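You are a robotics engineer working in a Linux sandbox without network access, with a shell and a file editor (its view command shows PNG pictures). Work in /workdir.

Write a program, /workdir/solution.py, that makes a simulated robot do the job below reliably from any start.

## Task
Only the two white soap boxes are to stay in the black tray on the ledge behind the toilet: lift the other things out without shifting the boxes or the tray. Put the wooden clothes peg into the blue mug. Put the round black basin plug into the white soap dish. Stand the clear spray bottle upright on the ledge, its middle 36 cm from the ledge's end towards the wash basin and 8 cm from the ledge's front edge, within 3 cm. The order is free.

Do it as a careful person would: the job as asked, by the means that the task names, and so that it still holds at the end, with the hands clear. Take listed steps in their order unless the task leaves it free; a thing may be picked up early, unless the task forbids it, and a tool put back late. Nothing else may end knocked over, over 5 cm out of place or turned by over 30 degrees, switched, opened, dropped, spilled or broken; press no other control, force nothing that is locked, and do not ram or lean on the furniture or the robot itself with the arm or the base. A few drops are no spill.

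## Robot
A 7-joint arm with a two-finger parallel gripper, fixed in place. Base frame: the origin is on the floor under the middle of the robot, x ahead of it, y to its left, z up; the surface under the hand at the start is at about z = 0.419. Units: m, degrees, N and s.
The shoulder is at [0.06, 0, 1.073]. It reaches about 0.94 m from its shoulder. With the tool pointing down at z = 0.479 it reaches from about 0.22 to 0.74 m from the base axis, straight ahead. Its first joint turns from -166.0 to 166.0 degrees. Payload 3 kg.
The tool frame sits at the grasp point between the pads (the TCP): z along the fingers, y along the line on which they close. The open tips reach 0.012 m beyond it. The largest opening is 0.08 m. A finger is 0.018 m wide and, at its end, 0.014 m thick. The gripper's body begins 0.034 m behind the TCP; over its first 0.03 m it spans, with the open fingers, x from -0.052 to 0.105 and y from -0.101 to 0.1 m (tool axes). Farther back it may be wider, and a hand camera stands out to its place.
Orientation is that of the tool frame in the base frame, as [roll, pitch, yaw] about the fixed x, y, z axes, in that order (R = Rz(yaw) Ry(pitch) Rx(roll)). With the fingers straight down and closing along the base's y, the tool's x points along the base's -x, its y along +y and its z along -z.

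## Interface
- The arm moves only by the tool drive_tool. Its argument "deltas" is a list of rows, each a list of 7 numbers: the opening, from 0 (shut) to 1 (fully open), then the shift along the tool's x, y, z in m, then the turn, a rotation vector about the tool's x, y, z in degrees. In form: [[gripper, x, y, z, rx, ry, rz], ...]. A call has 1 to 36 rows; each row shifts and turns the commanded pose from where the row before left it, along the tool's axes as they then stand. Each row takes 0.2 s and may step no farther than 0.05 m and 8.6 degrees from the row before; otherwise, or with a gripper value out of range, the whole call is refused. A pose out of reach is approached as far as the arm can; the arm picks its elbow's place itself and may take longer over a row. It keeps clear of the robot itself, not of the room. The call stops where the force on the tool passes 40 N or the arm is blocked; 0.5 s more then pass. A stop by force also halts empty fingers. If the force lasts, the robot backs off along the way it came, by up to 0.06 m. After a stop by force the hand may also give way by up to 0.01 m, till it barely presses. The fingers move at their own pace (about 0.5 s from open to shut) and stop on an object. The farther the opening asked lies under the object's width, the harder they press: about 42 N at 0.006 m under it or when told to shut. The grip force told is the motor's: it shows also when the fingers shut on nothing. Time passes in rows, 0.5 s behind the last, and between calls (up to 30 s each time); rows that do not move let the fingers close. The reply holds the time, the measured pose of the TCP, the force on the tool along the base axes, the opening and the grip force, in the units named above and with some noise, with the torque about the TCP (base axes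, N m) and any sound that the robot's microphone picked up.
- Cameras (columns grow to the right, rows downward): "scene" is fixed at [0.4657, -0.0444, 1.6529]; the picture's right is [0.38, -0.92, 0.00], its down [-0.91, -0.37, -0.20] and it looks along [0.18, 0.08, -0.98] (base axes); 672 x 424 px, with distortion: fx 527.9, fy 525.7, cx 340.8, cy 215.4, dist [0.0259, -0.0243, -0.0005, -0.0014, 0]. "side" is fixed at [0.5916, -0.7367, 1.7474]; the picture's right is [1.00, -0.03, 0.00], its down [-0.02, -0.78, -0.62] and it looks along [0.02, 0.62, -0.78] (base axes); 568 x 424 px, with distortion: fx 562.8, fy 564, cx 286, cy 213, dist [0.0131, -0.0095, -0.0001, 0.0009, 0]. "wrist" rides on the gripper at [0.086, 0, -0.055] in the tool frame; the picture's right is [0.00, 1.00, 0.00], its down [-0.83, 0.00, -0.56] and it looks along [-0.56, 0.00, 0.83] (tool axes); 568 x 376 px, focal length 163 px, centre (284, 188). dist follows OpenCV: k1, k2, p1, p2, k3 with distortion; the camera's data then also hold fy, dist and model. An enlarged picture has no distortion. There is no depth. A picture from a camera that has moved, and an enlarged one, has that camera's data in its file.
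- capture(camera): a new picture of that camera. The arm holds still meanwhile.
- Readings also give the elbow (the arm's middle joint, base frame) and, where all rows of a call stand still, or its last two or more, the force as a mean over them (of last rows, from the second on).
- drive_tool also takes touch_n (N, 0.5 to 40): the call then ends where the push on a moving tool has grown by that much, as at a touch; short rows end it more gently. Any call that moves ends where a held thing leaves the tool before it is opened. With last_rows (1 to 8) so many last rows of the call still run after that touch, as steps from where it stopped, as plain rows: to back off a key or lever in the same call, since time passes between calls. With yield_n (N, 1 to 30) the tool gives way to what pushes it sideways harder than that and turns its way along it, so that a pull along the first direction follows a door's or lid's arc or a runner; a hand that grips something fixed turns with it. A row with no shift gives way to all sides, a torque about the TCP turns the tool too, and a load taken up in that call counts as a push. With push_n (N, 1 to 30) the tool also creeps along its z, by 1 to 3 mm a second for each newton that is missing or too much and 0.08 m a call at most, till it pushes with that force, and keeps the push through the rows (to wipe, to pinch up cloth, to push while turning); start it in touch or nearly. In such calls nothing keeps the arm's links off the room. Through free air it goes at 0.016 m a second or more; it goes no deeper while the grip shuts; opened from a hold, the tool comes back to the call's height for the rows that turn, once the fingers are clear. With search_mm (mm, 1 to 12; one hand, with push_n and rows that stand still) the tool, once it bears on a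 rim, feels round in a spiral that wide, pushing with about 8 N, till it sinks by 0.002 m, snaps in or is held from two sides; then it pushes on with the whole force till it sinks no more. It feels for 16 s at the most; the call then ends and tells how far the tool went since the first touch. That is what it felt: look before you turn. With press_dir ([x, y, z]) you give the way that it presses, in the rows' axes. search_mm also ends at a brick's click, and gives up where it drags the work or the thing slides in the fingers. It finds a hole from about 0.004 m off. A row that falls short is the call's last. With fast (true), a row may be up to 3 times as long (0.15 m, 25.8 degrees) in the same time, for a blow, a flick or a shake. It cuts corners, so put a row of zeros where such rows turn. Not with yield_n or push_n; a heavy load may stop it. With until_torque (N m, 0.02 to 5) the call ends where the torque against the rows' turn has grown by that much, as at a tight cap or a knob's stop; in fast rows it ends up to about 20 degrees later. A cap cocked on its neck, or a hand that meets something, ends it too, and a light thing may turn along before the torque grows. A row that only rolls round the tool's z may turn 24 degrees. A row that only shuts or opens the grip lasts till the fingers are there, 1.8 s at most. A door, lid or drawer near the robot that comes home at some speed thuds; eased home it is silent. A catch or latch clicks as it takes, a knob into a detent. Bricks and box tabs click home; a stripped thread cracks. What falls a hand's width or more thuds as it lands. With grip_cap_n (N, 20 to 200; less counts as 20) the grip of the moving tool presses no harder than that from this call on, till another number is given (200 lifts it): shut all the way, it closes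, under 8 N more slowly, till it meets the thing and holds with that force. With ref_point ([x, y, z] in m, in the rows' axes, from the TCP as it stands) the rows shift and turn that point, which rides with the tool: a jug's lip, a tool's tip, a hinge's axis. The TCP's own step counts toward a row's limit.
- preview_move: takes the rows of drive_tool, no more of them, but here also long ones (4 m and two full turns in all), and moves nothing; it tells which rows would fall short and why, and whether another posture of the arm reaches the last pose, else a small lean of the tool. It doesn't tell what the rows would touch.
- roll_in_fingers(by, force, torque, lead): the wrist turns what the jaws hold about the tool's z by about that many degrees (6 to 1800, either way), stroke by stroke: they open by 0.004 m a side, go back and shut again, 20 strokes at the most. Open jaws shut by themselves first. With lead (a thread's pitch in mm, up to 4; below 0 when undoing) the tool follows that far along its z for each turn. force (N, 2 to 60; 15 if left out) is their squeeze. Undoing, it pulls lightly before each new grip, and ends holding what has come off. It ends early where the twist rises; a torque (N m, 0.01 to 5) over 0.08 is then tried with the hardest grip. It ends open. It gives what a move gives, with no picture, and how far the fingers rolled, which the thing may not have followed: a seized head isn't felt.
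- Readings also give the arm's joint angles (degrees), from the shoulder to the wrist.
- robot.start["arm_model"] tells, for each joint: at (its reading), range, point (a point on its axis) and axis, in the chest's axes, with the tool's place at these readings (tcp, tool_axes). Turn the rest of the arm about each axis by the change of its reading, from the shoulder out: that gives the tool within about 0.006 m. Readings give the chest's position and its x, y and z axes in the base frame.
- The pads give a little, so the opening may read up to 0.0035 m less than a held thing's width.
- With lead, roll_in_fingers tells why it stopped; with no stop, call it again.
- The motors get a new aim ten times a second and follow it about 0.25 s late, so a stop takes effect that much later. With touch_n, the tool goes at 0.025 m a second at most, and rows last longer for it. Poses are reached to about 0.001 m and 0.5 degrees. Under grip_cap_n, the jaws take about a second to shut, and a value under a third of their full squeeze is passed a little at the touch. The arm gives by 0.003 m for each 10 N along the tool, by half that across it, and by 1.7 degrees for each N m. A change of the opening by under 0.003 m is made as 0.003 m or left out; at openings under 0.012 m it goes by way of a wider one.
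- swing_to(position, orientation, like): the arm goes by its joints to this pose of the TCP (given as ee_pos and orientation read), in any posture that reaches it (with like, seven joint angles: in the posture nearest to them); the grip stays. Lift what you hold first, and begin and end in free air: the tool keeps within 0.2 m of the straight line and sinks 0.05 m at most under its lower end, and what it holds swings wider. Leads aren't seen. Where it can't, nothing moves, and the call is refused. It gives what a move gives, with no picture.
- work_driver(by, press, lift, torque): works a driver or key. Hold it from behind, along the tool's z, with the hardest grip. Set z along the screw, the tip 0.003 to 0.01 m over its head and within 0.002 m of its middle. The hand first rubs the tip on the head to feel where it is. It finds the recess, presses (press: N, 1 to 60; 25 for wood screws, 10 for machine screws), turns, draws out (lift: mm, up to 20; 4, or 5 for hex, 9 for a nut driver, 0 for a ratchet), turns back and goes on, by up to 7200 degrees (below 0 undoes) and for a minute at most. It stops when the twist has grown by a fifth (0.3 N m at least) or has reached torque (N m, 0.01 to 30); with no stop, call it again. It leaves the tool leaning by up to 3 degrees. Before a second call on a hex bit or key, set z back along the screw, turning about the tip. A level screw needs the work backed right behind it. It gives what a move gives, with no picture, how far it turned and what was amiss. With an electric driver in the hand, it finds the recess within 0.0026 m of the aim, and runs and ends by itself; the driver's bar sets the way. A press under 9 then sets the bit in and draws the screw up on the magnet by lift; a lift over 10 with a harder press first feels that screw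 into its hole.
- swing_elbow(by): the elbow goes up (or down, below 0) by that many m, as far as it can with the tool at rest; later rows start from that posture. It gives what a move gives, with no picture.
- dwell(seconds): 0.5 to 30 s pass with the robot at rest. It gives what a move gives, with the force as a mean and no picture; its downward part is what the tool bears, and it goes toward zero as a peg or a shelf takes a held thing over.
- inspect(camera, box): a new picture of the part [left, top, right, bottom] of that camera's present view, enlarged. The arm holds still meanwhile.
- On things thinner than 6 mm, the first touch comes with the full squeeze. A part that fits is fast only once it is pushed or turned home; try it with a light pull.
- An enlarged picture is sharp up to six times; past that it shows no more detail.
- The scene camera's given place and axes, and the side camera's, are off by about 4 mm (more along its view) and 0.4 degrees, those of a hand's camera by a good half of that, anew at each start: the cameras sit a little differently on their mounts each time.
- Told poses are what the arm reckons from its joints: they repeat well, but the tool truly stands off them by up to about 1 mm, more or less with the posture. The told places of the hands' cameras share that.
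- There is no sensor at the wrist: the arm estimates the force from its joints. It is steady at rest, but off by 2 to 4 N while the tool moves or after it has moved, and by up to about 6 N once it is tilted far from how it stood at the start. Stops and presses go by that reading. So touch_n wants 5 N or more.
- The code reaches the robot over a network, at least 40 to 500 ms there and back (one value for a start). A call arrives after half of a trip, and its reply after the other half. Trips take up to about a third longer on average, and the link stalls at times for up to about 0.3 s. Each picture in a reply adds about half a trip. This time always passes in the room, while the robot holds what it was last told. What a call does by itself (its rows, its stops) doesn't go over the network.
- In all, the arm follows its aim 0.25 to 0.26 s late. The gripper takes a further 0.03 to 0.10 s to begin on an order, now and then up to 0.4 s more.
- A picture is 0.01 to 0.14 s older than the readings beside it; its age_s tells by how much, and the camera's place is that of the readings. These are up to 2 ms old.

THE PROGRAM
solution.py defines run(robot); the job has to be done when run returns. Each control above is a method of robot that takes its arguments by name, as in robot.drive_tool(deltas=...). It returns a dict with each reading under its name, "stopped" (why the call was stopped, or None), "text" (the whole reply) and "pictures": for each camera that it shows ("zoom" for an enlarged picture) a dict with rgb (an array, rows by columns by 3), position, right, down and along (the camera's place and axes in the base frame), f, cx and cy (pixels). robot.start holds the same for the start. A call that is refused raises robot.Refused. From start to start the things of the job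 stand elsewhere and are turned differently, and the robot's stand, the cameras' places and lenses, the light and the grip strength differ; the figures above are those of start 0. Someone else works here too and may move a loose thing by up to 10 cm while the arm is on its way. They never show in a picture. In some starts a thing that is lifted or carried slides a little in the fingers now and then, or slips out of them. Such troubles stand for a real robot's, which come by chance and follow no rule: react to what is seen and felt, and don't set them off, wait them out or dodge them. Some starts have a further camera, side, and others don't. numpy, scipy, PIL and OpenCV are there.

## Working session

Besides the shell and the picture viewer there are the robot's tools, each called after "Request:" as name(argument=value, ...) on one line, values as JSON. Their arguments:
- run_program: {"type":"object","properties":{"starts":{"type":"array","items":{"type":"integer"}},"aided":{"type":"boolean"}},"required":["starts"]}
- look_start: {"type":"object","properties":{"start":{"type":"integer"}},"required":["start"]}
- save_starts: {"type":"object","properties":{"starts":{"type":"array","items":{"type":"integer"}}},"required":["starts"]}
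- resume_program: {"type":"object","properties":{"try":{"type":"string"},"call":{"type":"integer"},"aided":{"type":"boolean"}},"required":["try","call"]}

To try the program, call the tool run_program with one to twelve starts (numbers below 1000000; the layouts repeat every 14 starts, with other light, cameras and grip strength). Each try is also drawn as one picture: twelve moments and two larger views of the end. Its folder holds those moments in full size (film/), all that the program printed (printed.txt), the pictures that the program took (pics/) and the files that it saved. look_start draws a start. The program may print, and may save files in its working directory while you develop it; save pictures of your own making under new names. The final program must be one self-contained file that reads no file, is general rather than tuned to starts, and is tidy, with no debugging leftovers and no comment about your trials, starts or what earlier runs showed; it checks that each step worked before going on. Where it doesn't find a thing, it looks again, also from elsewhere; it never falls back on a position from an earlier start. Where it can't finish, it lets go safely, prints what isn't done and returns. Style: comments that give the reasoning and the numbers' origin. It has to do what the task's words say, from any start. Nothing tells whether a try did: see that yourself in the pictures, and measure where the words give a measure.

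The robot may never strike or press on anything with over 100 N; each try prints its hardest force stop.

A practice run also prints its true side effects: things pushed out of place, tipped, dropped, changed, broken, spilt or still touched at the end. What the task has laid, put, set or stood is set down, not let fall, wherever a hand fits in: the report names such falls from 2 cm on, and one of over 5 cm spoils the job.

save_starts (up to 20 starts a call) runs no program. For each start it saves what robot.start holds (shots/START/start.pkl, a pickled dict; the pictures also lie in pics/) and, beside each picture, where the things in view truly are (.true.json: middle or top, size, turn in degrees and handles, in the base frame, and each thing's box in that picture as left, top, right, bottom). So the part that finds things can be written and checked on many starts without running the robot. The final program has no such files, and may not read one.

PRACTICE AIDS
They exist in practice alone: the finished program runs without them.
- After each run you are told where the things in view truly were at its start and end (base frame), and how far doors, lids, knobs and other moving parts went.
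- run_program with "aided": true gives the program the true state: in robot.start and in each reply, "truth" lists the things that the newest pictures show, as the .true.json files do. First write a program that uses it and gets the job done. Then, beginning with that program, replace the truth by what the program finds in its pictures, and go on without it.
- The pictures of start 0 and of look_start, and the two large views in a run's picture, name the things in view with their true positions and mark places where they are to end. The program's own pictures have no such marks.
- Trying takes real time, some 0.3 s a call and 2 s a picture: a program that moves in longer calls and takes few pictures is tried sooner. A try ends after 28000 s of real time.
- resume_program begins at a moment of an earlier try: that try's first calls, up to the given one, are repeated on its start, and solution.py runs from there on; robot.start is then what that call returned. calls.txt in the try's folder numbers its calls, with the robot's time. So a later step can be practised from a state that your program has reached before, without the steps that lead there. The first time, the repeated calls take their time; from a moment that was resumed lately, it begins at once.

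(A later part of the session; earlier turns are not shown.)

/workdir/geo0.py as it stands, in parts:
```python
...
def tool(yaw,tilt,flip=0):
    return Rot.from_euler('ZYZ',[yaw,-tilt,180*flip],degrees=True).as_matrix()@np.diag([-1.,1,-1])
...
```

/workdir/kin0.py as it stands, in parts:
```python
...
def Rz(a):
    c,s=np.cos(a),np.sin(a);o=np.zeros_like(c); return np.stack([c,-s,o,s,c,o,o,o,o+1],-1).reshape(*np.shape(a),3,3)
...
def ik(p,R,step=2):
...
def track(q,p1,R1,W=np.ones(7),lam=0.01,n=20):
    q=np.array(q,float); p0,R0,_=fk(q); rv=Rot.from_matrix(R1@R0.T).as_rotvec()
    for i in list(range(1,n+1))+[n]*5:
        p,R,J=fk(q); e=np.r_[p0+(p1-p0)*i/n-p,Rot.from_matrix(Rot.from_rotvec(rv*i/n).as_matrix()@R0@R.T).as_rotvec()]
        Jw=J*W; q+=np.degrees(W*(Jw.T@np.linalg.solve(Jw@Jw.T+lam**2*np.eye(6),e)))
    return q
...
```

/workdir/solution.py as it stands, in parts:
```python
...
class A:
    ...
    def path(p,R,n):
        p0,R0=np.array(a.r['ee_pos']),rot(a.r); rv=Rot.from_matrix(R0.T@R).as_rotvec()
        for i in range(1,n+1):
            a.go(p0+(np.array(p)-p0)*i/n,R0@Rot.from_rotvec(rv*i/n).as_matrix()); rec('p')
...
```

```bash
cd /workdir
cat > feas.py <<'E'
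from kin0 import *
import geo0 as G
stands={0:(-.633,-.35,0),1:(-.683,-.35,45),3:(-.733,-.30,0),4:(-.633,-.40,0),5:(-.633,-.35,45),8:(-.683,-.35,0),9:(-.633,-.35,-45),12:(-.584,-.05,45)}
def tobase(st,p,R):
    A=Rz(np.radians(np.array(st[2]))); return A@(np.array(p)-[st[0],st[1],-.589]),A@R
def margins(st,p,R):
    q=ik(*tobase(st,p,R),1); q=q[q[:,1]>0]
    m=np.minimum(q-LO,HI-q).min(1); out=[]
    for sel in ((q[:,5]>0)&(q[:,4]>0),(q[:,5]>0)&(q[:,4]<=0),q[:,5]<=0):
        out.append(int(m[sel].max()) if sel.any() else -99)
    return out
def show(name,p,oris):
    print(name)
    for o in oris:
        print('  ',str(o).ljust(14),' '.join('%d:%-15s'%(k,','.join(map(str,margins(st,p,G.tool(*o))))) for k,st in stands.items()))
show('bottle pick',(.122,-.05,.119),[(-20,65,0),(-10,65,0),(0,65,0),(10,65,0),(0,60,0),(-15,90,1),(0,90,1),(15,90,1),(0,80,1)])
show('bottle place',(.08,-.36,.115),[(-30,65,0),(-15,65,0),(0,65,0),(15,65,0),(30,65,0),(-20,90,1),(0,90,1),(20,90,1)])
show('peg pick',(.005,-.135,.017),[(0,20,0),(0,30,0),(0,40,0),(0,45,0)])
show('plug pick',(.112,-.135,.03),[(0,15,0),(0,20,0),(0,25,0),(0,30,0)])
show('dish',(.06,-.47,.035),[(-40,20,0),(-20,25,0),(25,15,0)])
show('mug',(.06,-.59,.08),[(0,0,0),(0,10,0),(-20,10,0),(20,10,0),(0,20,0)])
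E
python3 feas.py
```

```text
bottle pick
   (-20, 65, 0)   0:0,4,-99         1:-4,5,-99        3:-4,5,-99        4:0,5,-99         5:-1,5,-99        8:-2,4,-99        9:0,3,-99         12:-9,26,2        
   (-10, 65, 0)   0:-13,10,3        1:-4,6,-99        3:-12,6,0         4:-3,4,0          5:-2,4,-99        8:-10,4,0         9:-14,18,4        12:-9,8,-8        
   (0, 65, 0)     0:-13,26,7        1:-15,6,-2        3:-15,10,4        4:-14,18,6        5:-15,16,2        8:-15,17,4        9:-13,27,5        12:-8,-6,-18      
   (10, 65, 0)    0:-11,11,0        1:-15,12,3        3:-17,11,3        4:-13,23,5        5:-14,23,5        8:-9,15,4         9:-13,4,-2        12:-3,-8,-15      
   (0, 60, 0)     0:-8,25,13        1:-9,9,5          3:-14,10,1        4:-10,12,13       5:-11,8,7         8:-12,11,12       9:-4,27,10        12:-12,-9,-19     
   (-15, 90, 1)   0:-4,26,-99       1:-9,8,-99        3:-5,13,-99       4:-6,21,-99       5:-6,19,-99       8:-6,18,-99       9:-3,26,-99       12:7,29,-14       
   (0, 90, 1)     0:1,27,-36        1:-3,15,-99       3:0,16,-99        4:0,25,-99        5:-1,24,-99       8:0,22,-99        9:3,25,-36        12:15,19,-21      
   (15, 90, 1)    0:8,19,-15        1:4,14,-41        3:8,11,-44        4:6,20,-42        5:6,19,-42        8:7,16,-45        9:10,16,-16       12:24,10,-31      
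   (0, 80, 1)     0:-3,29,-7        1:-6,18,-99       3:-4,19,-19       4:-5,29,-16       5:-5,27,-17       8:-4,25,-18       9:-2,27,-5        12:9,14,-18       
bottle place
   (-30, 65, 0)   0:-10,35,6        1:-13,22,5        3:-13,24,6        4:-11,31,8        5:-12,30,8        8:-12,29,7        9:-9,31,4         12:-9,-2,-14      
   (-15, 65, 0)   0:-8,8,-8         1:-11,18,0        3:-12,5,-2        4:-8,16,-3        5:-9,15,-3        8:-10,10,-4       9:-9,3,-10        12:0,-9,-12       
   (0, 65, 0)     0:-7,-7,-21       1:-11,-9,-13      3:-6,-12,-7       4:-7,-6,-19       5:-8,-7,-18       8:-10,-10,-17     9:-6,-8,-16       12:25,-10,2       
   (15, 65, 0)    0:11,-8,-6        1:7,-11,-4        3:26,-13,5        4:4,-8,-11        5:6,-9,-9         8:13,-11,-2       9:18,-10,-1       12:42,-12,8       
   (30, 65, 0)    0:35,-10,7        1:35,-12,7        3:34,-12,5        4:29,-8,4         5:31,-11,5        8:38,-12,7        9:41,-12,8        12:40,4,-99       
   (-20, 90, 1)   0:6,29,-14        1:2,28,-16        3:4,23,-40        4:4,32,-14        5:4,31,-13        8:5,27,-14        9:8,27,-15        12:18,14,-25      
   (0, 90, 1)     0:18,17,-25       1:13,16,-20       3:16,11,-17       4:15,19,-22       5:15,18,-22       8:16,15,-22       9:19,14,-26       12:31,4,-13       
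   (20, 90, 1)    0:30,6,-14        1:26,5,-15        3:27,0,-99        4:28,8,-26        5:28,7,-19        8:28,4,-14        9:31,4,-14        12:32,-3,-99      
peg pick
   (0, 20, 0)     0:30,27,31        1:27,28,-99       3:27,27,-99       4:29,33,32        5:29,32,32        8:29,31,31        9:30,31,32        12:37,32,32       
   (0, 30, 0)     0:24,17,25        1:18,21,25        3:15,24,24        4:21,16,23        5:20,17,23        8:20,20,23        9:25,19,25        12:20,20,-1       
   (0, 40, 0)     0:11,19,2         1:7,12,17         3:13,16,19        4:13,27,8         5:13,27,15        8:13,22,8         9:11,14,0         12:2,1,-15        
   (0, 45, 0)     0:3,17,0          1:2,21,16         3:7,16,5          4:5,26,6          5:6,25,6          8:6,20,4          9:2,12,-3         12:-5,-6,-20      
plug pick
   (0, 15, 0)     0:27,27,-99       1:7,8,-99         3:-99,-99,-99     4:24,25,-99       5:22,22,-99       8:18,18,-99       9:26,26,-99       12:34,34,-99      
   (0, 20, 0)     0:27,27,-99       1:11,11,-99       3:8,9,-99         4:24,25,-99       5:22,23,-99       8:19,19,-99       9:26,26,-99       12:33,32,32       
   (0, 25, 0)     0:26,26,-99       1:12,12,-99       3:10,10,-99       4:23,24,-99       5:21,22,-99       8:19,19,-99       9:25,26,-99       12:31,29,29       
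   (0, 30, 0)     0:20,25,25        1:12,13,-99       3:10,11,-99       4:19,24,23        5:20,22,-99       8:18,19,-99       9:20,24,24        12:30,27,30       
dish
   (-40, 20, 0)   0:33,36,32        1:28,29,-99       3:22,23,-99       4:33,36,32        5:33,35,-11       8:30,31,-99       9:32,33,-99       12:29,29,-99      
   (-20, 25, 0)   0:30,30,30        1:26,29,29        3:22,23,-99       4:30,27,30        5:29,29,29        8:27,29,30        9:29,31,31        12:28,26,28       
   (25, 15, 0)    0:36,35,-99       1:30,29,-99       3:21,21,-99       4:37,36,-9        5:35,34,-99       8:31,30,-99       9:34,33,-99       12:28,26,-99      
mug
   (0, 0, 0)      0:38,38,-99       1:30,30,-99       3:-99,-99,-99     4:40,40,-99       5:38,38,-99       8:30,30,-99       9:33,33,-99       12:-99,-99,-99    
   (0, 10, 0)     0:40,40,-99       1:33,33,-99       3:19,19,-99       4:42,42,-99       5:39,39,-99       8:34,33,-99       9:36,35,-99       12:21,20,-99      
   (-20, 10, 0)   0:40,40,-99       1:33,33,-99       3:20,20,-99       4:42,42,-99       5:40,40,-99       8:34,34,-99       9:36,36,-99       12:22,22,-99      
   (20, 10, 0)    0:40,39,-99       1:33,32,-99       3:18,17,-99       4:41,41,-99       5:39,39,-99       8:33,33,-99       9:35,35,-99       12:18,18,-99      
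   (0, 20, 0)     0:39,37,-9        1:34,33,-99       3:23,23,-99       4:40,37,32        5:39,37,-9        8:34,34,-99       9:36,35,-99       12:24,23,-99      
```

```bash
cd /workdir
python3 - <<'E'
from lib0 import *
L=lambda s,c:pickle.load(open(f'shots/{s}/start.pkl','rb'))['pictures'][c]
def ray(c,uv): return c['position'],c['along']+(uv[0]-c['cx'])/c['f']*c['right']+(uv[1]-c['cy'])/c['f']*c['down']
def hit(c,uv,ax,val):
    o,d=ray(c,uv); return o+d*(val-o[ax])/d[ax]
O=np.array([.633,.35,.589])
p=hit(L(0,'scene'),(122,44),0,.793); print('counter at wall',p-O)
print('counter front',hit(L(0,'scene'),(33,212),2,p[2])-O, hit(L(0,'side'),(217,82),2,p[2])-O, hit(L(0,'side'),(343,78),2,p[2])-O)
print('basin rim',[hit(L(0,'side'),(280,28),1,y)-O for y in(.62,.66,.7)],[hit(L(0,'scene'),(40,55),1,y)-O for y in(.62,.66,.7)])
O4=np.array([.633,.40,.589])
c=L(4,'side'); p=hit(c,(401,551-424),0,.793); print('cabinet top at wall',p-O4, hit(c,(545,590-424),2,p[2])-O4)
print('ledge far end',hit(c,(399,655-424),2,.589)-O4)
c=L(6,'scene'); print([hit(c,uv,2,.589)-O for uv in[(578,1081-848),(310,1079-848),(330,997-848),(167,1040-848)]])
print('toilet',[hit(c,uv,2,.43)-O for uv in[(325,1095-848),(476,1095-848)]])
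ims=[]
for s in range(20):
    im=L(s,'wrist')['rgb'][230:345,170:240]; ims.append(cv2.resize(im,None,fx=3,fy=3,interpolation=cv2.INTER_CUBIC))
cv2.imwrite('v/a.png',np.vstack([np.hstack(ims[:9]),np.hstack(ims[9:18])])[...,::-1])
E
```

```text
counter at wall [0.16   0.2001 0.1277]
counter front [-0.1986  0.1964  0.1277] [-0.2016  0.2265  0.1277] [0.163  0.2341 0.1277]
basin rim [array([-0.0178,  0.27  ,  0.2724]), array([-0.0171,  0.31  ,  0.2462]), array([-0.0165,  0.35  ,  0.2201])] [array([0.0567, 0.27  , 0.2118]), array([0.0702, 0.31  , 0.1605]), array([0.0837, 0.35  , 0.1092])]
cabinet top at wall [ 0.16   -0.9737  0.2254] [-0.2758 -1.0052  0.2254]
ledge far end [-0.0004 -0.7864  0.    ]
[array([-0.003 , -0.8059,  0.    ]), array([-0.0072, -0.2814,  0.    ]), array([ 0.1626, -0.3173,  0.    ]), array([0.0674, 0.0052, 0.    ])]
toilet [array([-0.0113, -0.3066, -0.159 ]), array([-0.0061, -0.6431, -0.159 ])]
```

View /workdir/v/a.png

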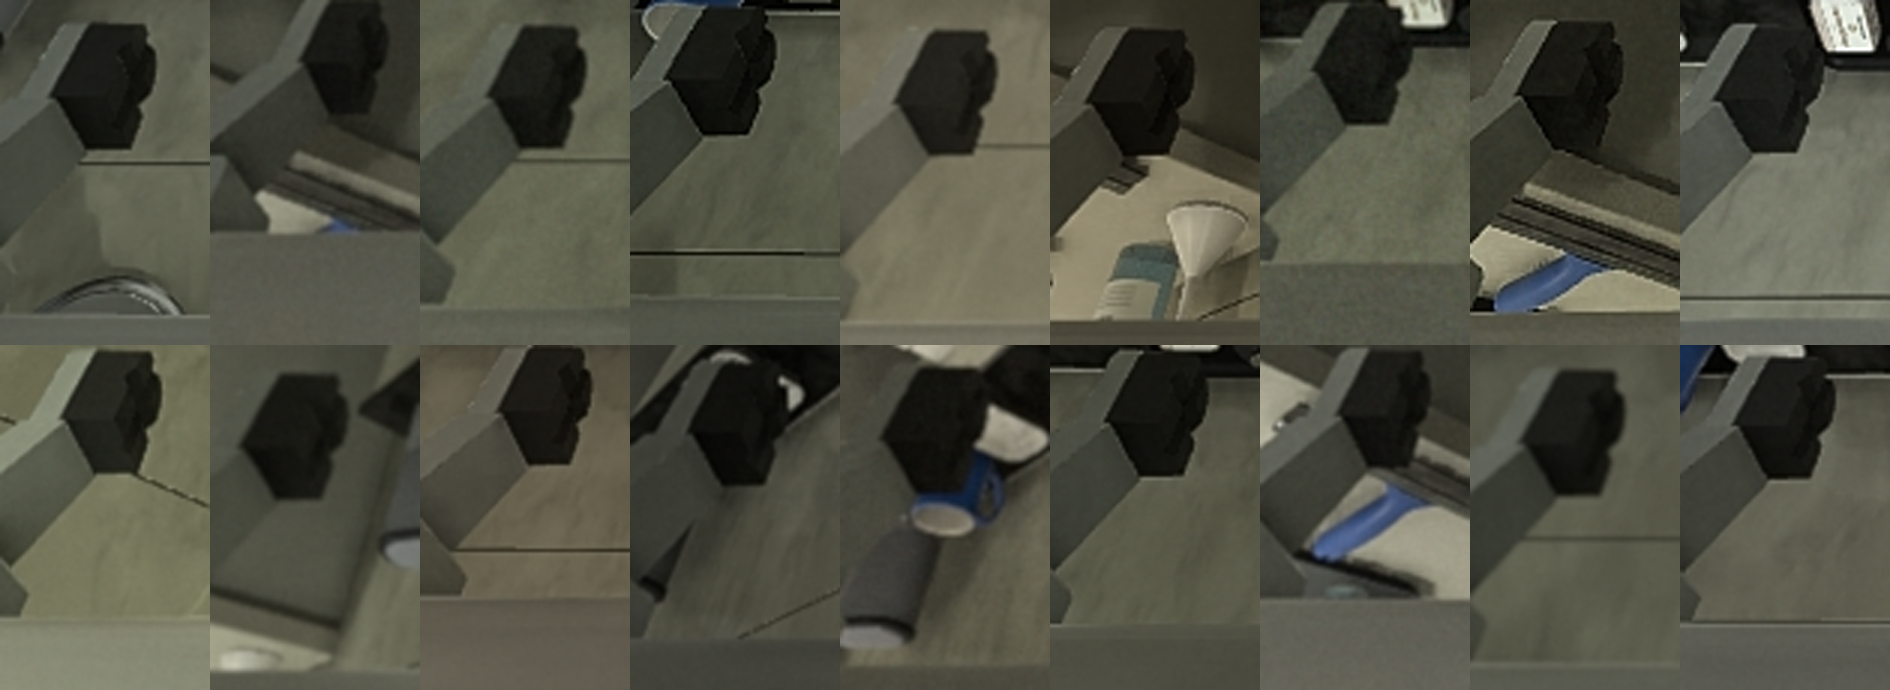

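```bash
cd /workdir
mkdir -p src; cat > src/a_geometry.py <<'E'
"""Clear the black tray on the toilet's ledge of all but the soap boxes.

The peg goes into the mug, the plug into the soap dish and the spray bottle to a measured spot.
Everything is reckoned in the ledge's frame, which is found in the pictures: the origin is on the
ledge's top, at the front corner towards the wash basin, u points to the wall, v to the basin
and z up. Lengths are in m and angles in degrees.

The things stand a finger's width from each other and from the wall, and the hand is 0.2 m wide.
So each grasp and each release is chosen by its clearance in a model of what has been seen.
"""
from collections import namedtuple
from itertools import product

import cv2
import numpy as np
from scipy.optimize import least_squares
from scipy.spatial.transform import Rotation

# ------------------------------------------------------------------------------------------------
# Shapes. Sizes are those of the things and the room, measured in enlarged pictures.
# ------------------------------------------------------------------------------------------------

LEDGE_HEIGHT, LEDGE_DEPTH, LEDGE_LENGTH = 0.589, 0.16, 0.79
BOTTLE_GOAL = np.array([0.08, -0.36])  # the task's 8 cm from the front edge, 36 cm from the end
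TRAY_FLOOR, DISH_FLOOR, MUG_FLOOR = 0.004, 0.009, 0.005  # above the ledge
MUG_HEIGHT = 0.095
UP = np.array([0.0, 0.0, 1.0])

Pose = namedtuple("Pose", "p R")
Thing = namedtuple("Thing", "kind u v z yaw")  # u, v, z: the middle of its foot

# An upright prism on a rectangle of half-sides a and b with corners rounded by r; it is hollow
# where its wall has a thickness.
Prism = namedtuple("Prism", "u v a b r z0 z1 wall yaw", defaults=(0.0, 0.0))


def cylinder(r, z0, z1, wall=0.0):
    return Prism(0, 0, r, r, r, z0, z1, wall)


def block(u0, u1, v0, v1, z0, z1):
    return Prism((u0 + u1) / 2, (v0 + v1) / 2, (u1 - u0) / 2, (v1 - v0) / 2, 0, z0, z1)


# Each thing's own x runs along its length: to the peg's handles, the bottle's nozzle and the
# mug's handle.
SHAPES = {
    "tray": [Prism(0, 0, 0.1025, 0.1275, 0.025, 0, 0.016, wall=0.012)],
    "box": [Prism(0, 0, 0.046, 0.031, 0.003, 0, 0.034)],
    "peg": [Prism(0, 0, 0.036, 0.007, 0.002, 0, 0.010)],
    "plug": [cylinder(0.033, 0, 0.006), cylinder(0.010, 0.006, 0.029)],
    "bottle": [cylinder(0.024, 0, 0.127), cylinder(0.020, 0.127, 0.138),
               cylinder(0.0145, 0.138, 0.164),
               block(-0.028, 0.037, -0.009, 0.009, 0.164, 0.205),  # head
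               block(0.018, 0.036, -0.006, 0.006, 0.153, 0.180)],  # trigger
    "dish": [Prism(0, 0, 0.0625, 0.045, 0.022, 0, 0.024, wall=0.004)],
    "mug": [cylinder(0.039, 0, MUG_HEIGHT, wall=0.003),
            block(0.039, 0.077, -0.007, 0.007, 0.02, 0.088)],
    "dispenser": [Prism(0, 0, 0.057, 0.044, 0.025, 0, 0.19),
                  block(-0.02, 0.02, -0.062, 0.062, 0.035, 0.065)],  # its key, on either side
}

ROOM = [
    block(LEDGE_DEPTH, 1, -2, 2, -1, 2),  # wall
    block(0.084, 0.16, -0.525, -0.455, 0.375, 0.445),  # flush valve
    block(0.145, 0.16, -0.57, -0.41, 0.33, 0.49),  # its rosette
    block(-0.10, 0, -0.24, -0.07, -0.4, -0.05),  # hand spray and its valve
    block(-0.56, 0, -0.66, -0.29, -1, -0.15),  # toilet
    block(-0.22, 0.16, 0.19, 0.9, 0.05, 0.16),  # the wash basin's counter
    block(-0.22, 0.16, 0.23, 0.9, 0.16, 0.28),  # wash basin
    block(-0.40, 0.16, -2, -0.95, -1, 0.50),  # cabinet and what stands on it
]
LEDGE = block(0, LEDGE_DEPTH, -LEDGE_LENGTH, 0, -1, 0)


def turn(axis, angle):
    """Rotation matrices about the y or z axis; the angle may be an array."""
    c, s = np.cos(np.radians(angle)), np.sin(np.radians(angle))
    o = np.zeros_like(c)
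    cells = [c, -s, o, s, c, o, o, o, o + 1] if axis == "z" else [c, o, s, o, o + 1, o, -s, o, c]
    return np.stack(cells, -1).reshape(*np.shape(angle), 3, 3)


def tool_axes(yaw, tilt, roll=0):
    """The fingers point at the wall, turned left by yaw and raised from the plumb line by tilt.
    With roll 0 the hand's camera is under the hand, with 180 over it."""
    return turn("z", yaw) @ turn("y", 180 - tilt) @ turn("z", roll)


def angle_between(R0, R1):
    return np.degrees(Rotation.from_matrix(R0.T @ R1).magnitude())


def wrap(angle, period=360):
    return (angle + period / 2) % period - period / 2


def shifted(pose, by):
    return Pose(pose.p + by, pose.R)


def backed(pose, by):
    return shifted(pose, -by * pose.R[:, 2])


def pose_of(thing):
    return Pose(np.array([thing.u, thing.v, thing.z]), turn("z", thing.yaw))


def relative(frame, pose):
    return Pose(frame.R.T @ (pose.p - frame.p), frame.R.T @ pose.R)


def absolute(frame, pose):
    return Pose(frame.p + frame.R @ pose.p, frame.R @ pose.R)


def carried(frame, points):
    return frame.p + points @ frame.R.T


def between(a, b, step, step_angle):
    """Evenly spaced poses on the straight way from a to b, without a."""
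    rotation = Rotation.from_matrix(a.R.T @ b.R).as_rotvec()
    n = max(1, int(np.ceil(max(np.linalg.norm(b.p - a.p) / step,
                               np.degrees(np.linalg.norm(rotation)) / step_angle))))
    shares = np.arange(1, n + 1) / n
    turns = Rotation.from_rotvec(shares[:, None] * rotation).as_matrix()
    return [Pose(a.p + s * (b.p - a.p), a.R @ R) for s, R in zip(shares, turns)]


def along(path, step=0.015, step_angle=7):
    return [path[0]] + [pose for a, b in zip(path, path[1:]) for pose in between(a, b, step, step_angle)]


def prisms(*things):
    """The things' parts in the ledge's frame."""
    parts = []
    for thing in things:
        for part in SHAPES[thing.kind]:
            u, v, _ = carried(pose_of(thing), np.array([part.u, part.v, 0]))
            parts.append(part._replace(u=u, v=v, yaw=thing.yaw, z0=thing.z + part.z0, z1=thing.z + part.z1))
    return parts


def distance(points, part):
    """Signed distance of the points from a prism."""
    c, s = float(np.cos(np.radians(part.yaw))), float(np.sin(np.radians(part.yaw)))
    du, dv = points[..., 0] - float(part.u), points[..., 1] - float(part.v)
    a = np.abs(du * c + dv * s) - (part.a - part.r)
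    b = np.abs(dv * c - du * s) - (part.b - part.r)
    flat = np.sqrt(np.maximum(a, 0) ** 2 + np.maximum(b, 0) ** 2) + np.minimum(np.maximum(a, b), 0) - part.r
    if part.wall:
        flat = np.abs(flat + part.wall / 2) - part.wall / 2
    high = np.maximum(float(part.z0) - points[..., 2], points[..., 2] - float(part.z1))
    return np.sqrt(np.maximum(flat, 0) ** 2 + np.maximum(high, 0) ** 2) + np.minimum(np.maximum(flat, high), 0)


def clearance(poses, points, parts):
    """For each pose of the tool, the least distance of its points from the parts."""
    p = np.array([pose.p for pose in poses], np.float32)
    R = np.array([pose.R for pose in poses], np.float32)
    cloud = p[:, None] + points.astype(np.float32) @ R.transpose(0, 2, 1)
    return np.min([distance(cloud, part).min(1) for part in parts], 0)


def outline(part, step):
    """Evenly spaced points (x, y) round a prism's footprint, anticlockwise."""
    angles = np.radians(np.linspace(0, 90, 10)[None] + np.array([0, 90, 180, 270])[:, None])
    corners = np.array([[1, 1], [-1, 1], [-1, -1], [1, -1]]) * [part.a - part.r, part.b - part.r]
    ring = (corners[:, None] + part.r * np.stack([np.cos(angles), np.sin(angles)], -1)).reshape(-1, 2)
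    return resampled(ring, step) + [part.u, part.v]


def resampled(ring, step):
    """Points about a step apart round a closed polygon."""
    ring = np.vstack([ring, ring[:1]])
    way = np.r_[0, np.cumsum(np.linalg.norm(np.diff(ring, axis=0), axis=1))]
    at = np.linspace(0, way[-1], max(8, int(way[-1] / step)), endpoint=False)
    return np.stack([np.interp(at, way, column) for column in ring.T], 1)


def at_height(points, z):
    return np.c_[points, np.full(len(points), z)]


def mantle(parts, step):
    """Points on the sides of prisms."""
    return np.vstack([at_height(outline(part, step), z) for part in parts
                      for z in np.linspace(part.z0, part.z1, 2 + int((part.z1 - part.z0) / (1.5 * step)))])


def hand_body():
    """Points on the hand without its fingers, in the tool's axes."""
    housing = np.vstack([mantle([block(-0.02, 0.02, -0.102, 0.102, -0.108, -0.034)], 0.009),
                         [[0, y, -0.034] for y in np.linspace(-0.1, 0.1, 21)]])
    bulge = np.interp(housing[:, 2], [-0.09, -0.04, -0.034], [0.55, 0.2, 0])  # thicker in the middle
    housing[:, 0] *= 1 + bulge * np.clip(1 - np.abs(housing[:, 1]) / 0.1, 0, 1)
    cube = mantle([block(-0.012, 0.012, -0.012, 0.012, -0.012, 0.012)], 0.008)
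    camera = cube @ turn("y", -34.2).T + [0.0935, 0, -0.066]
    stalk = np.linspace([0.03, 0, -0.089], [0.083, 0, -0.068], 7)
    black_block = mantle([block(-0.052, -0.03, -0.016, 0.016, -0.081, -0.045)], 0.009)
    wrist = mantle([cylinder(0.046, -0.29, -0.109), block(-0.04, 0.04, -0.088, -0.03, -0.148, -0.11),
                    block(-0.008, 0.008, 0.05, 0.105, -0.13, -0.11)], 0.025)
    return np.vstack([housing, camera, stalk, black_block, wrist])


HAND = hand_body()


def fingers(gap):
    """Points on the fingers. The pads span z from -7 to 12 mm; behind them the fingers bend out."""
    side = [(0, 0.012), (0.015, 0.012), (0, 0.002), (0.015, 0.002), (0, -0.007), (0.015, -0.007),
            (0.021, -0.014), (0.026, -0.021), (0.026, -0.028), (0.026, -0.034)]
    return np.array([[x, s * (gap / 2 + y), z] for y, z in side for x in (-0.009, 0, 0.009) for s in (-1, 1)])

E
cat > src/b_arm.py <<'E'

# ------------------------------------------------------------------------------------------------
# The arm
# ------------------------------------------------------------------------------------------------

# The step from each joint to the next with all joints at zero, read off robot.start["arm_model"].
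# The joints turn about z and y by turns.
LINKS = np.array([[0, 0, 0], [0, 0, 0], [0.0825, 0, 0.316], [-0.0825, 0, 0.384], [0, 0, 0],
                  [-0.088, 0, 0], [0, 0, 0.207]])
FULL_GAP = 0.08


class Setback(Exception):
    """A step didn't work; the job goes on with a new look at everything."""


class Arm:
    """Moves and kinematics, with poses in the frame that self.frame gives in the base's."""

    def __init__(self, robot):
        self.robot = robot
        self.reading = robot.start
        self.frame = Pose(np.zeros(3), np.eye(3))
        self.gap = FULL_GAP  # the opening that the fingers were last told
        model = robot.start["arm_model"]
        self.low, self.high = np.array(model["range"]).T
        self.shoulder_in_base = np.add(robot.start["chest position"], model["point"][0])

    @property
    def shoulder(self):
        return relative(self.frame, Pose(self.shoulder_in_base, np.eye(3)))

    @property
    def pose(self):
        R = Rotation.from_euler("xyz", self.reading["orientation"], degrees=True).as_matrix()
        return relative(self.frame, Pose(np.array(self.reading["ee_pos"]), R))

    @property
    def joints(self):
        return np.array(self.reading["joint angles"])

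    def forward(self, q):
        """For rows of joint angles: the tool's places and axes, and the joints' places and axes."""
        p, R = np.tile(self.shoulder.p, (len(q), 1)), np.tile(self.shoulder.R, (len(q), 1, 1))
        places, axes = [], []
        for i, link in enumerate(LINKS):
            places.append(p)
            axes.append(R[:, :, 1 if i % 2 else 2])
            R = R @ turn("y" if i % 2 else "z", q[:, i])
            p = p + R @ link
        return p, R, np.stack(places, 1), np.stack(axes, 1)

    def postures(self, pose):
        """The joint angles that reach a pose. Given the last joint, the rest follows in closed form."""
        p, R = relative(self.shoulder, pose)
        q7 = np.arange(self.low[6], self.high[6], 2.0)
        R6 = R @ turn("z", -q7)
        wrist = p - R @ LINKS[6] - R6 @ LINKS[5]
        back = -np.einsum("nji,nj->ni", R6, wrist)  # from the wrist to the shoulder, in link 6's axes
        upper, fore = np.linalg.norm(LINKS[2]), np.linalg.norm(LINKS[3])
        crook = np.arcsin(LINKS[2, 0] / upper) - np.arcsin(LINKS[3, 0] / fore)  # q4 at full stretch
        found = []
        with np.errstate(invalid="ignore"):
            q4 = np.degrees(crook + np.arccos(((back ** 2).sum(1) - upper ** 2 - fore ** 2) / (2 * upper * fore)))
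            back4 = -turn("y", -q4) @ LINKS[2] - LINKS[3]  # the same in link 4's axes
            roll = np.degrees(np.arcsin(-back[:, 1] / back4[:, 0]))
        for q5 in (roll, 180 - roll):
            q6 = np.degrees(np.arctan2(back4[:, 0] * np.cos(np.radians(q5)), back4[:, 2])
                            - np.arctan2(back[:, 0], back[:, 2]))
            R3 = R6 @ turn("y", -q6) @ turn("z", -q5) @ turn("y", -q4)
            q123 = np.degrees([np.arctan2(R3[:, 1, 2], R3[:, 0, 2]), np.arccos(np.clip(R3[:, 2, 2], -1, 1)),
                               np.arctan2(R3[:, 2, 1], -R3[:, 2, 0])])
            found.append(np.c_[q123.T, q4, wrap(q5), wrap(q6), q7])
        q = np.vstack(found)
        q = q[np.isfinite(q).all(1)]
        return q[self.play(q) > 0]

    def play(self, q):
        """Degrees to the nearest joint limit; a stretched elbow (q4 = 27) counts as one."""
        return np.minimum(np.minimum(q - self.low, self.high - q).min(-1), q[..., 3] - 27)

    def link_clearance(self, q, parts):
        """Least distance of the elbow, forearm and wrist, taken as balls, from the parts."""
        _, _, places, axes = self.forward(q)
        elbow, wrist, sideways = places[:, 3], places[:, 5], axes[:, 5]
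        crank = wrist + 0.085 * sideways  # the forearm holds the wrist from one side
        balls = np.stack([elbow, (elbow + wrist) / 2, crank - 0.1 * axes[:, 4], crank, wrist], 1)
        radii = np.array([0.11, 0.08, 0.05, 0.06, 0.068])
        return np.min([(distance(balls, part) - radii).min(1) for part in parts], 0)

    def follow(self, q, poses, parts):
        """Foresee rows from each posture in q: the controller takes the least joint motion.
        Gives the last postures and the least play on the way, with 2 mm of the links' clearance
        counted as a degree."""
        q, worst = q.copy(), np.full(len(q), np.inf)
        for pose in poses:
            for _ in range(2):
                p, R, places, axes = self.forward(q)
                twist = pose.R @ R.transpose(0, 2, 1)
                error = np.c_[pose.p - p, (twist - twist.transpose(0, 2, 1))[:, [2, 0, 1], [1, 2, 0]] / 2]
                Jt = np.concatenate([np.cross(axes, p[:, None] - places), axes], 2)
                step = Jt @ np.linalg.solve(Jt.transpose(0, 2, 1) @ Jt + 1e-5 * np.eye(6), error[..., None])
                q += np.degrees(step[..., 0])
            worst = np.min([worst, self.play(q), (self.link_clearance(q, parts) - 0.005) / 0.002], 0)
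            worst[np.linalg.norm(error[:, :3], axis=1) > 0.004] = -np.inf
        return q, worst

    def drive(self, rows, **options):
        self.reading = self.robot.drive_tool(deltas=rows, **options)
        return self.reading["stopped"]

    def move(self, goal, step=0.03, **options):
        """Go straight to a pose, a step a row. Gives the reason if the call was stopped."""
        for _ in range(6):  # a call has 36 rows at most, and one that falls short ends it
            poses = [self.pose] + between(self.pose, goal, step, 6)[:36]
            steps = [relative(a, b) for a, b in zip(poses, poses[1:])]
            stopped = self.drive([[self.gap / FULL_GAP, *s.p, *Rotation.from_matrix(s.R).as_rotvec(degrees=True)]
                                  for s in steps], **options)
            if stopped or self.is_at(goal):
                return stopped
        return "the arm falls short"

    def is_at(self, goal):
        return np.linalg.norm(self.pose.p - goal.p) < 0.002 and angle_between(self.pose.R, goal.R) < 1.2

    def go(self, *path, **options):
        """Go along a path that should be free. One call a leg, so that no corner is cut."""
        for goal in path:
            stopped = self.move(goal, **options)
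            if stopped:
                raise Setback(f"the hand was stopped on its way ({stopped})")

    def set_gap(self, gap, **options):
        self.gap = gap
        self.drive([[gap / FULL_GAP, 0, 0, 0, 0, 0, 0]] * 3, **options)
        return self.reading["width"]

    def swing(self, goal, parts):
        """Change to another posture along straight lines in joint space that clear the parts."""
        start = self.joints
        stand = Prism(*self.shoulder.p[:2], 0.26, 0.26, 0.26, -1, 0.17)  # the robot's own pedestal

        def line(a, b, degrees):
            return np.linspace(a, b, 2 + int(np.abs(b - a).max() / degrees))

        def room(q):
            poses = [Pose(*pair) for pair in zip(*self.forward(q)[:2])]
            hand = clearance(poses, np.vstack([HAND[::5], fingers(self.gap)[::3]]), parts + [stand])
            return min(hand.min(), self.link_clearance(q, parts).min())

        # 4 cm to spare, or nearly as much as the two ends have. Failing that, the way leads through
        # a posture with the upper arm raised, which draws the hand up and away from the wall.
        wanted = min(0.04, 0.8 * room(np.array([start, goal])))
        middle = (start + goal) / 2
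        ways = [[start, goal]] + [[start, np.clip(middle + [0, -rise, 0, fold, 0, 0, 0], self.low + 5, self.high - 5), goal]
                                  for rise, fold in product((12, 25, 40, 55), (0, 15, 30, -15))]
        for way in ways:
            if room(np.vstack([line(a, b, 3) for a, b in zip(way, way[1:])])) >= wanted:
                break
        else:
            raise Setback("no free way to the next posture")
        # In hops of 50 degrees swing_to has no cause to leave the line that was checked.
        for q in np.vstack([line(a, b, 50)[1:] for a, b in zip(way, way[1:])]):
            p, R, _, _ = self.forward(q[None])
            p, R = absolute(self.frame, Pose(p[0], R[0]))
            try:
                self.reading = self.robot.swing_to(position=p, like=q,
                                                   orientation=Rotation.from_matrix(R).as_euler("xyz", degrees=True))
            except self.robot.Refused as refusal:
                raise Setback(f"a swing was refused ({refusal})") from None
            if self.reading["stopped"] or np.abs(self.joints - q).max() > 25:
                raise Setback("a swing ended in another posture")

E
cat > t_swing.py <<'E'
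def run(robot):
    np.set_printoptions(precision=4,suppress=True,linewidth=200)
    arm=Arm(robot); arm.frame=Pose(np.array([.633,.35,.589]),np.eye(3))
    real=robot.swing_to
    def sw(**k):
        r=real(**k); print('swing',np.round(k['like'],1),'->',r['joint angles'],r['time'],r['stopped']); return r
    robot.__dict__['swing_to']=sw
    parts=ROOM+[LEDGE,block(0,.16,-.79,0,0,.21)]
    for pose in [Pose(np.array([-.06,-.1,.16]),tool_axes(0,85,180)),Pose(np.array([-.08,-.135,.15]),tool_axes(0,35)),Pose(np.array([-.05,-.4,.25]),tool_axes(0,0))]:
        q=arm.postures(pose); q=q[np.argmax(arm.play(q))]
        arm.swing(q,parts); print(arm.pose.p-pose.p,angle_between(arm.pose.R,pose.R))
    for i in range(4):
        arm.drive([[1,0,0,0,0,0,0]]); print('zero',arm.pose.p,arm.reading['orientation'])
    for i in range(6):
        g=shifted(pose,[0,0.03*(i%2),0]); arm.move(g,step=.01); print('mv',arm.pose.p-g.p,angle_between(arm.pose.R,g.R))
        arm.move(g,step=.01); print('  again',arm.pose.p-g.p,angle_between(arm.pose.R,g.R))
E
cat src/a_geometry.py src/b_arm.py t_swing.py > solution.py
```

```text
(no output)
```

Request:
run_program(starts=[0], aided=true)

```text
start 0: the program ran to its end; ended at 40 s after 28 calls; force stops 0; side effects: none; picture: runs/007_start0/film.png
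truly, at the start (base frame, m): clothes peg middle [0.665, 0.211, 0.598], turned 0.0 degrees; mug middle [0.728, -0.199, 0.636], turned 0.0 degrees; plain spray bottle middle [0.755, 0.3, 0.675], turned -110.0 degrees; toilet ledge top [0.713, -0.11, 0.589], turned -90.0 degrees; basin plug middle [0.745, 0.215, 0.608], turned -90.0 degrees; soap dish middle [0.7, -0.099, 0.601], turned 0.0 degrees; flush button middle [0.735, -0.14, 0.998], slid to -0.0 (shut 0.0, open 0.012)
truly, at the end (base frame, m): clothes peg middle [0.665, 0.211, 0.598], turned 0.0 degrees; mug middle [0.728, -0.199, 0.636], turned 0.0 degrees; plain spray bottle middle [0.755, 0.3, 0.675], turned -110.0 degrees; toilet ledge top [0.713, -0.11, 0.589], turned -90.0 degrees; basin plug middle [0.745, 0.215, 0.608], turned -90.0 degrees; soap dish middle [0.7, -0.099, 0.601], turned 0.0 degrees; flush button middle [0.735, -0.14, 0.998], slid to -0.0 (shut 0.0, open 0.012); soap box middle [0.675, 0.148, 0.61], turned 0.0 degrees; beige jaw middle [0.661, 0.219, 0.598], turned to -0.0 degrees (shut 0.0, open 16.0); tray middle [0.692, 0.217, 0.597], turned -90.0 degrees; dispenser lid middle [0.725, -0.344, 0.771], turned -125.0 degrees; plain spray head middle [0.757, 0.305, 0.699], turned -110.0 degrees; dispenser key middle [0.687, -0.318, 0.639], slid to -0.0 (shut 0.0, open 0.008); soap box middle [0.675, 0.282, 0.61], turned 0.0 degrees; plain spray trigger middle [0.764, 0.323, 0.767], turned to -0.0 degrees (shut 0.0, open 22.0); wall soap dispenser middle [0.719, -0.34, 0.677], turned -125.0 degrees
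truly, parts that move: flush button slides from 0 (shut) to 12 (open) mm: -0 at the start, -0 to -0 on the way, -0 at the end; beige jaw turns from 0 (shut) to 16 (open) degrees: -0 at the start, -0 to -0 on the way, -0 at the end; angle valve knob turns from 0 (shut) to 90 (open) degrees: 90 at the start, 90 to 90 on the way, 90 at the end; toilet lid turns from 0 (shut) to 99 (open) degrees: -0 at the start, -0 to -0 on the way, -0 at the end; dispenser key slides from 0 (shut) to 8 (open) mm: -0 at the start, -0 to -0 on the way, -0 at the end; plain spray trigger turns from 0 (shut) to 22 (open) degrees: -0 at the start, -0 to -0 on the way, -0 at the end
swing [ 22.7  -6.3  -9.5 153.4 -31.1  49.9   6.4] -> [23.3, -6.1, -10.0, 153.3, -31.4, 50.1, 6.5] 1.6 None
swing [ 42.6   7.8 -19.1 154.  -62.3  52.2   9.9] -> [39.6, 7.7, -16.0, 153.9, -62.5, 52.6, 10.0] 3.3 None
swing [ 62.4  34.  -28.6 139.5 -93.4  54.4  13.4] -> [60.6, 33.5, -26.9, 139.6, -94.0, 55.3, 13.5] 4.9 None
swing [  82.3   60.2  -38.1  125.  -124.5   56.7   17. ] -> [80.7, 59.2, -36.7, 125.2, -125.0, 58.1, 16.0] 6.6 None
[-0.0003 -0.0003 -0.0001] 0.155488554536018
swing [ 82.8  60.6 -39.2 124.8 -82.2  51.4   3.5] -> [81.1, 59.5, -37.6, 124.7, -83.5, 53.1, 3.5] 8.5 None
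swing [ 84.9  62.  -41.7 124.4 -39.4  44.7  -9. ] -> [83.5, 60.9, -40.5, 124.2, -41.4, 45.7, -8.0] 10.4 None
swing [ 87.   63.4 -44.2 124.    3.4  38.  -21.5] -> [85.8, 62.4, -43.4, 123.9, 1.5, 38.1, -20.2] 12.4 None
swing [ 89.1  64.8 -46.7 123.6  46.2  31.3 -34. ] -> [87.0, 62.6, -45.0, 124.2, 41.9, 29.3, -31.3] 14.3 None
swing [ 91.1  66.2 -49.2 123.2  89.1  24.6 -46.5] -> [88.5, 63.5, -46.6, 123.1, 86.3, 21.4, -46.0] 16.4 None
swing [ 93.2  67.6 -51.6 122.7 131.9  17.9 -59. ] -> [93.5, 67.8, -51.9, 123.0, 131.8, 18.4, -58.5] 18.4 None
[-0.0003 -0.0004  0.0002] 0.26693919179466963
swing [ 78.7  47.3 -60.4 140.   98.4  35.6 -52.8] -> [76.4, 44.6, -58.3, 139.9, 96.9, 32.9, -53.1] 20.3 None
swing [ 63.8  50.7 -68.9 127.   64.9  52.8 -47. ] -> [62.2, 47.6, -66.8, 127.3, 62.0, 50.4, -45.8] 22.1 None
[-0.0005 -0.0003  0.    ] 0.17315466812086766
zero [-0.0505 -0.3998  0.2499] [179.9, 0.0, -179.9]
zero [-0.0505 -0.3998  0.2499] [179.9, 0.0, -179.9]
zero [-0.0505 -0.3998  0.2499] [179.9, 0.0, -179.9]
zero [-0.0505 -0.3998  0.2499] [179.9, 0.0, -179.9]
mv [ 0.0005 -0.0003 -0.0003] 0.17315466812086766
  again [ 0.0002 -0.0001 -0.0002] 0.14142134726243266
mv [ 0.0003 -0.0004  0.0003] 0.3743054840229927
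  again [-0.0002  0.0007  0.0004] 0.29988352056497874
mv [-0.     -0.0003 -0.0003] 0.37430548402299646
  again [-0.0001 -0.0003 -0.0002] 0.37402560856102857
mv [-0.     -0.0001  0.0003] 0.3001162312281785
  again [-0.0001  0.0007  0.0004] 0.37430548402299646
mv [ 0.0003 -0.0009 -0.0006] 0.33158346142615924
  again [-0.0005  0.0007  0.0001] 0.538126845261811
mv [0.0008 0.     0.0002] 0.37430548402299646
  again [-0.0008  0.      0.    ] 0.33158346142615924
```

```bash
cd /workdir; cat $(ls -d runs/* | tail -1)/printed.txt | cut -c1-200
```

```text
swing [ 22.7  -6.3  -9.5 153.4 -31.1  49.9   6.4] -> [23.3, -6.1, -10.0, 153.3, -31.4, 50.1, 6.5] 1.6 None
swing [ 42.6   7.8 -19.1 154.  -62.3  52.2   9.9] -> [39.6, 7.7, -16.0, 153.9, -62.5, 52.6, 10.0] 3.3 None
swing [ 62.4  34.  -28.6 139.5 -93.4  54.4  13.4] -> [60.6, 33.5, -26.9, 139.6, -94.0, 55.3, 13.5] 4.9 None
swing [  82.3   60.2  -38.1  125.  -124.5   56.7   17. ] -> [80.7, 59.2, -36.7, 125.2, -125.0, 58.1, 16.0] 6.6 None
[-0.0003 -0.0003 -0.0001] 0.155488554536018
swing [ 82.8  60.6 -39.2 124.8 -82.2  51.4   3.5] -> [81.1, 59.5, -37.6, 124.7, -83.5, 53.1, 3.5] 8.5 None
swing [ 84.9  62.  -41.7 124.4 -39.4  44.7  -9. ] -> [83.5, 60.9, -40.5, 124.2, -41.4, 45.7, -8.0] 10.4 None
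swing [ 87.   63.4 -44.2 124.    3.4  38.  -21.5] -> [85.8, 62.4, -43.4, 123.9, 1.5, 38.1, -20.2] 12.4 None
swing [ 89.1  64.8 -46.7 123.6  46.2  31.3 -34. ] -> [87.0, 62.6, -45.0, 124.2, 41.9, 29.3, -31.3] 14.3 None
swing [ 91.1  66.2 -49.2 123.2  89.1  24.6 -46.5] -> [88.5, 63.5, -46.6, 123.1, 86.3, 21.4, -46.0] 16.4 None
swing [ 93.2  67.6 -51.6 122.7 131.9  17.9 -59. ] -> [93.5, 67.8, -51.9, 123.0, 131.8, 18.4, -58.5] 18.4 None
[-0.0003 -0.0004  0.0002] 0.26693919179466963
swing [ 78.7  47.3 -60.4 140.   98.4  35.6 -52.8] -> [76.4, 44.6, -58.3, 139.9, 96.9, 32.9, -53.1] 20.3 None
swing [ 63.8  50.7 -68.9 127.   64.9  52.8 -47. ] -> [62.2, 47.6, -66.8, 127.3, 62.0, 50.4, -45.8] 22.1 None
[-0.0005 -0.0003  0.    ] 0.17315466812086766
zero [-0.0505 -0.3998  0.2499] [179.9, 0.0, -179.9]
zero [-0.0505 -0.3998  0.2499] [179.9, 0.0, -179.9]
zero [-0.0505 -0.3998  0.2499] [179.9, 0.0, -179.9]
zero [-0.0505 -0.3998  0.2499] [179.9, 0.0, -179.9]
mv [ 0.0005 -0.0003 -0.0003] 0.17315466812086766
  again [ 0.0002 -0.0001 -0.0002] 0.14142134726243266
mv [ 0.0003 -0.0004  0.0003] 0.3743054840229927
  again [-0.0002  0.0007  0.0004] 0.29988352056497874
mv [-0.     -0.0003 -0.0003] 0.37430548402299646
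  again [-0.0001 -0.0003 -0.0002] 0.37402560856102857
mv [-0.     -0.0001  0.0003] 0.3001162312281785
  again [-0.0001  0.0007  0.0004] 0.37430548402299646
mv [ 0.0003 -0.0009 -0.0006] 0.33158346142615924
  again [-0.0005  0.0007  0.0001] 0.538126845261811
mv [0.0008 0.     0.0002] 0.37430548402299646
  again [-0.0008  0.      0.    ] 0.33158346142615924
```

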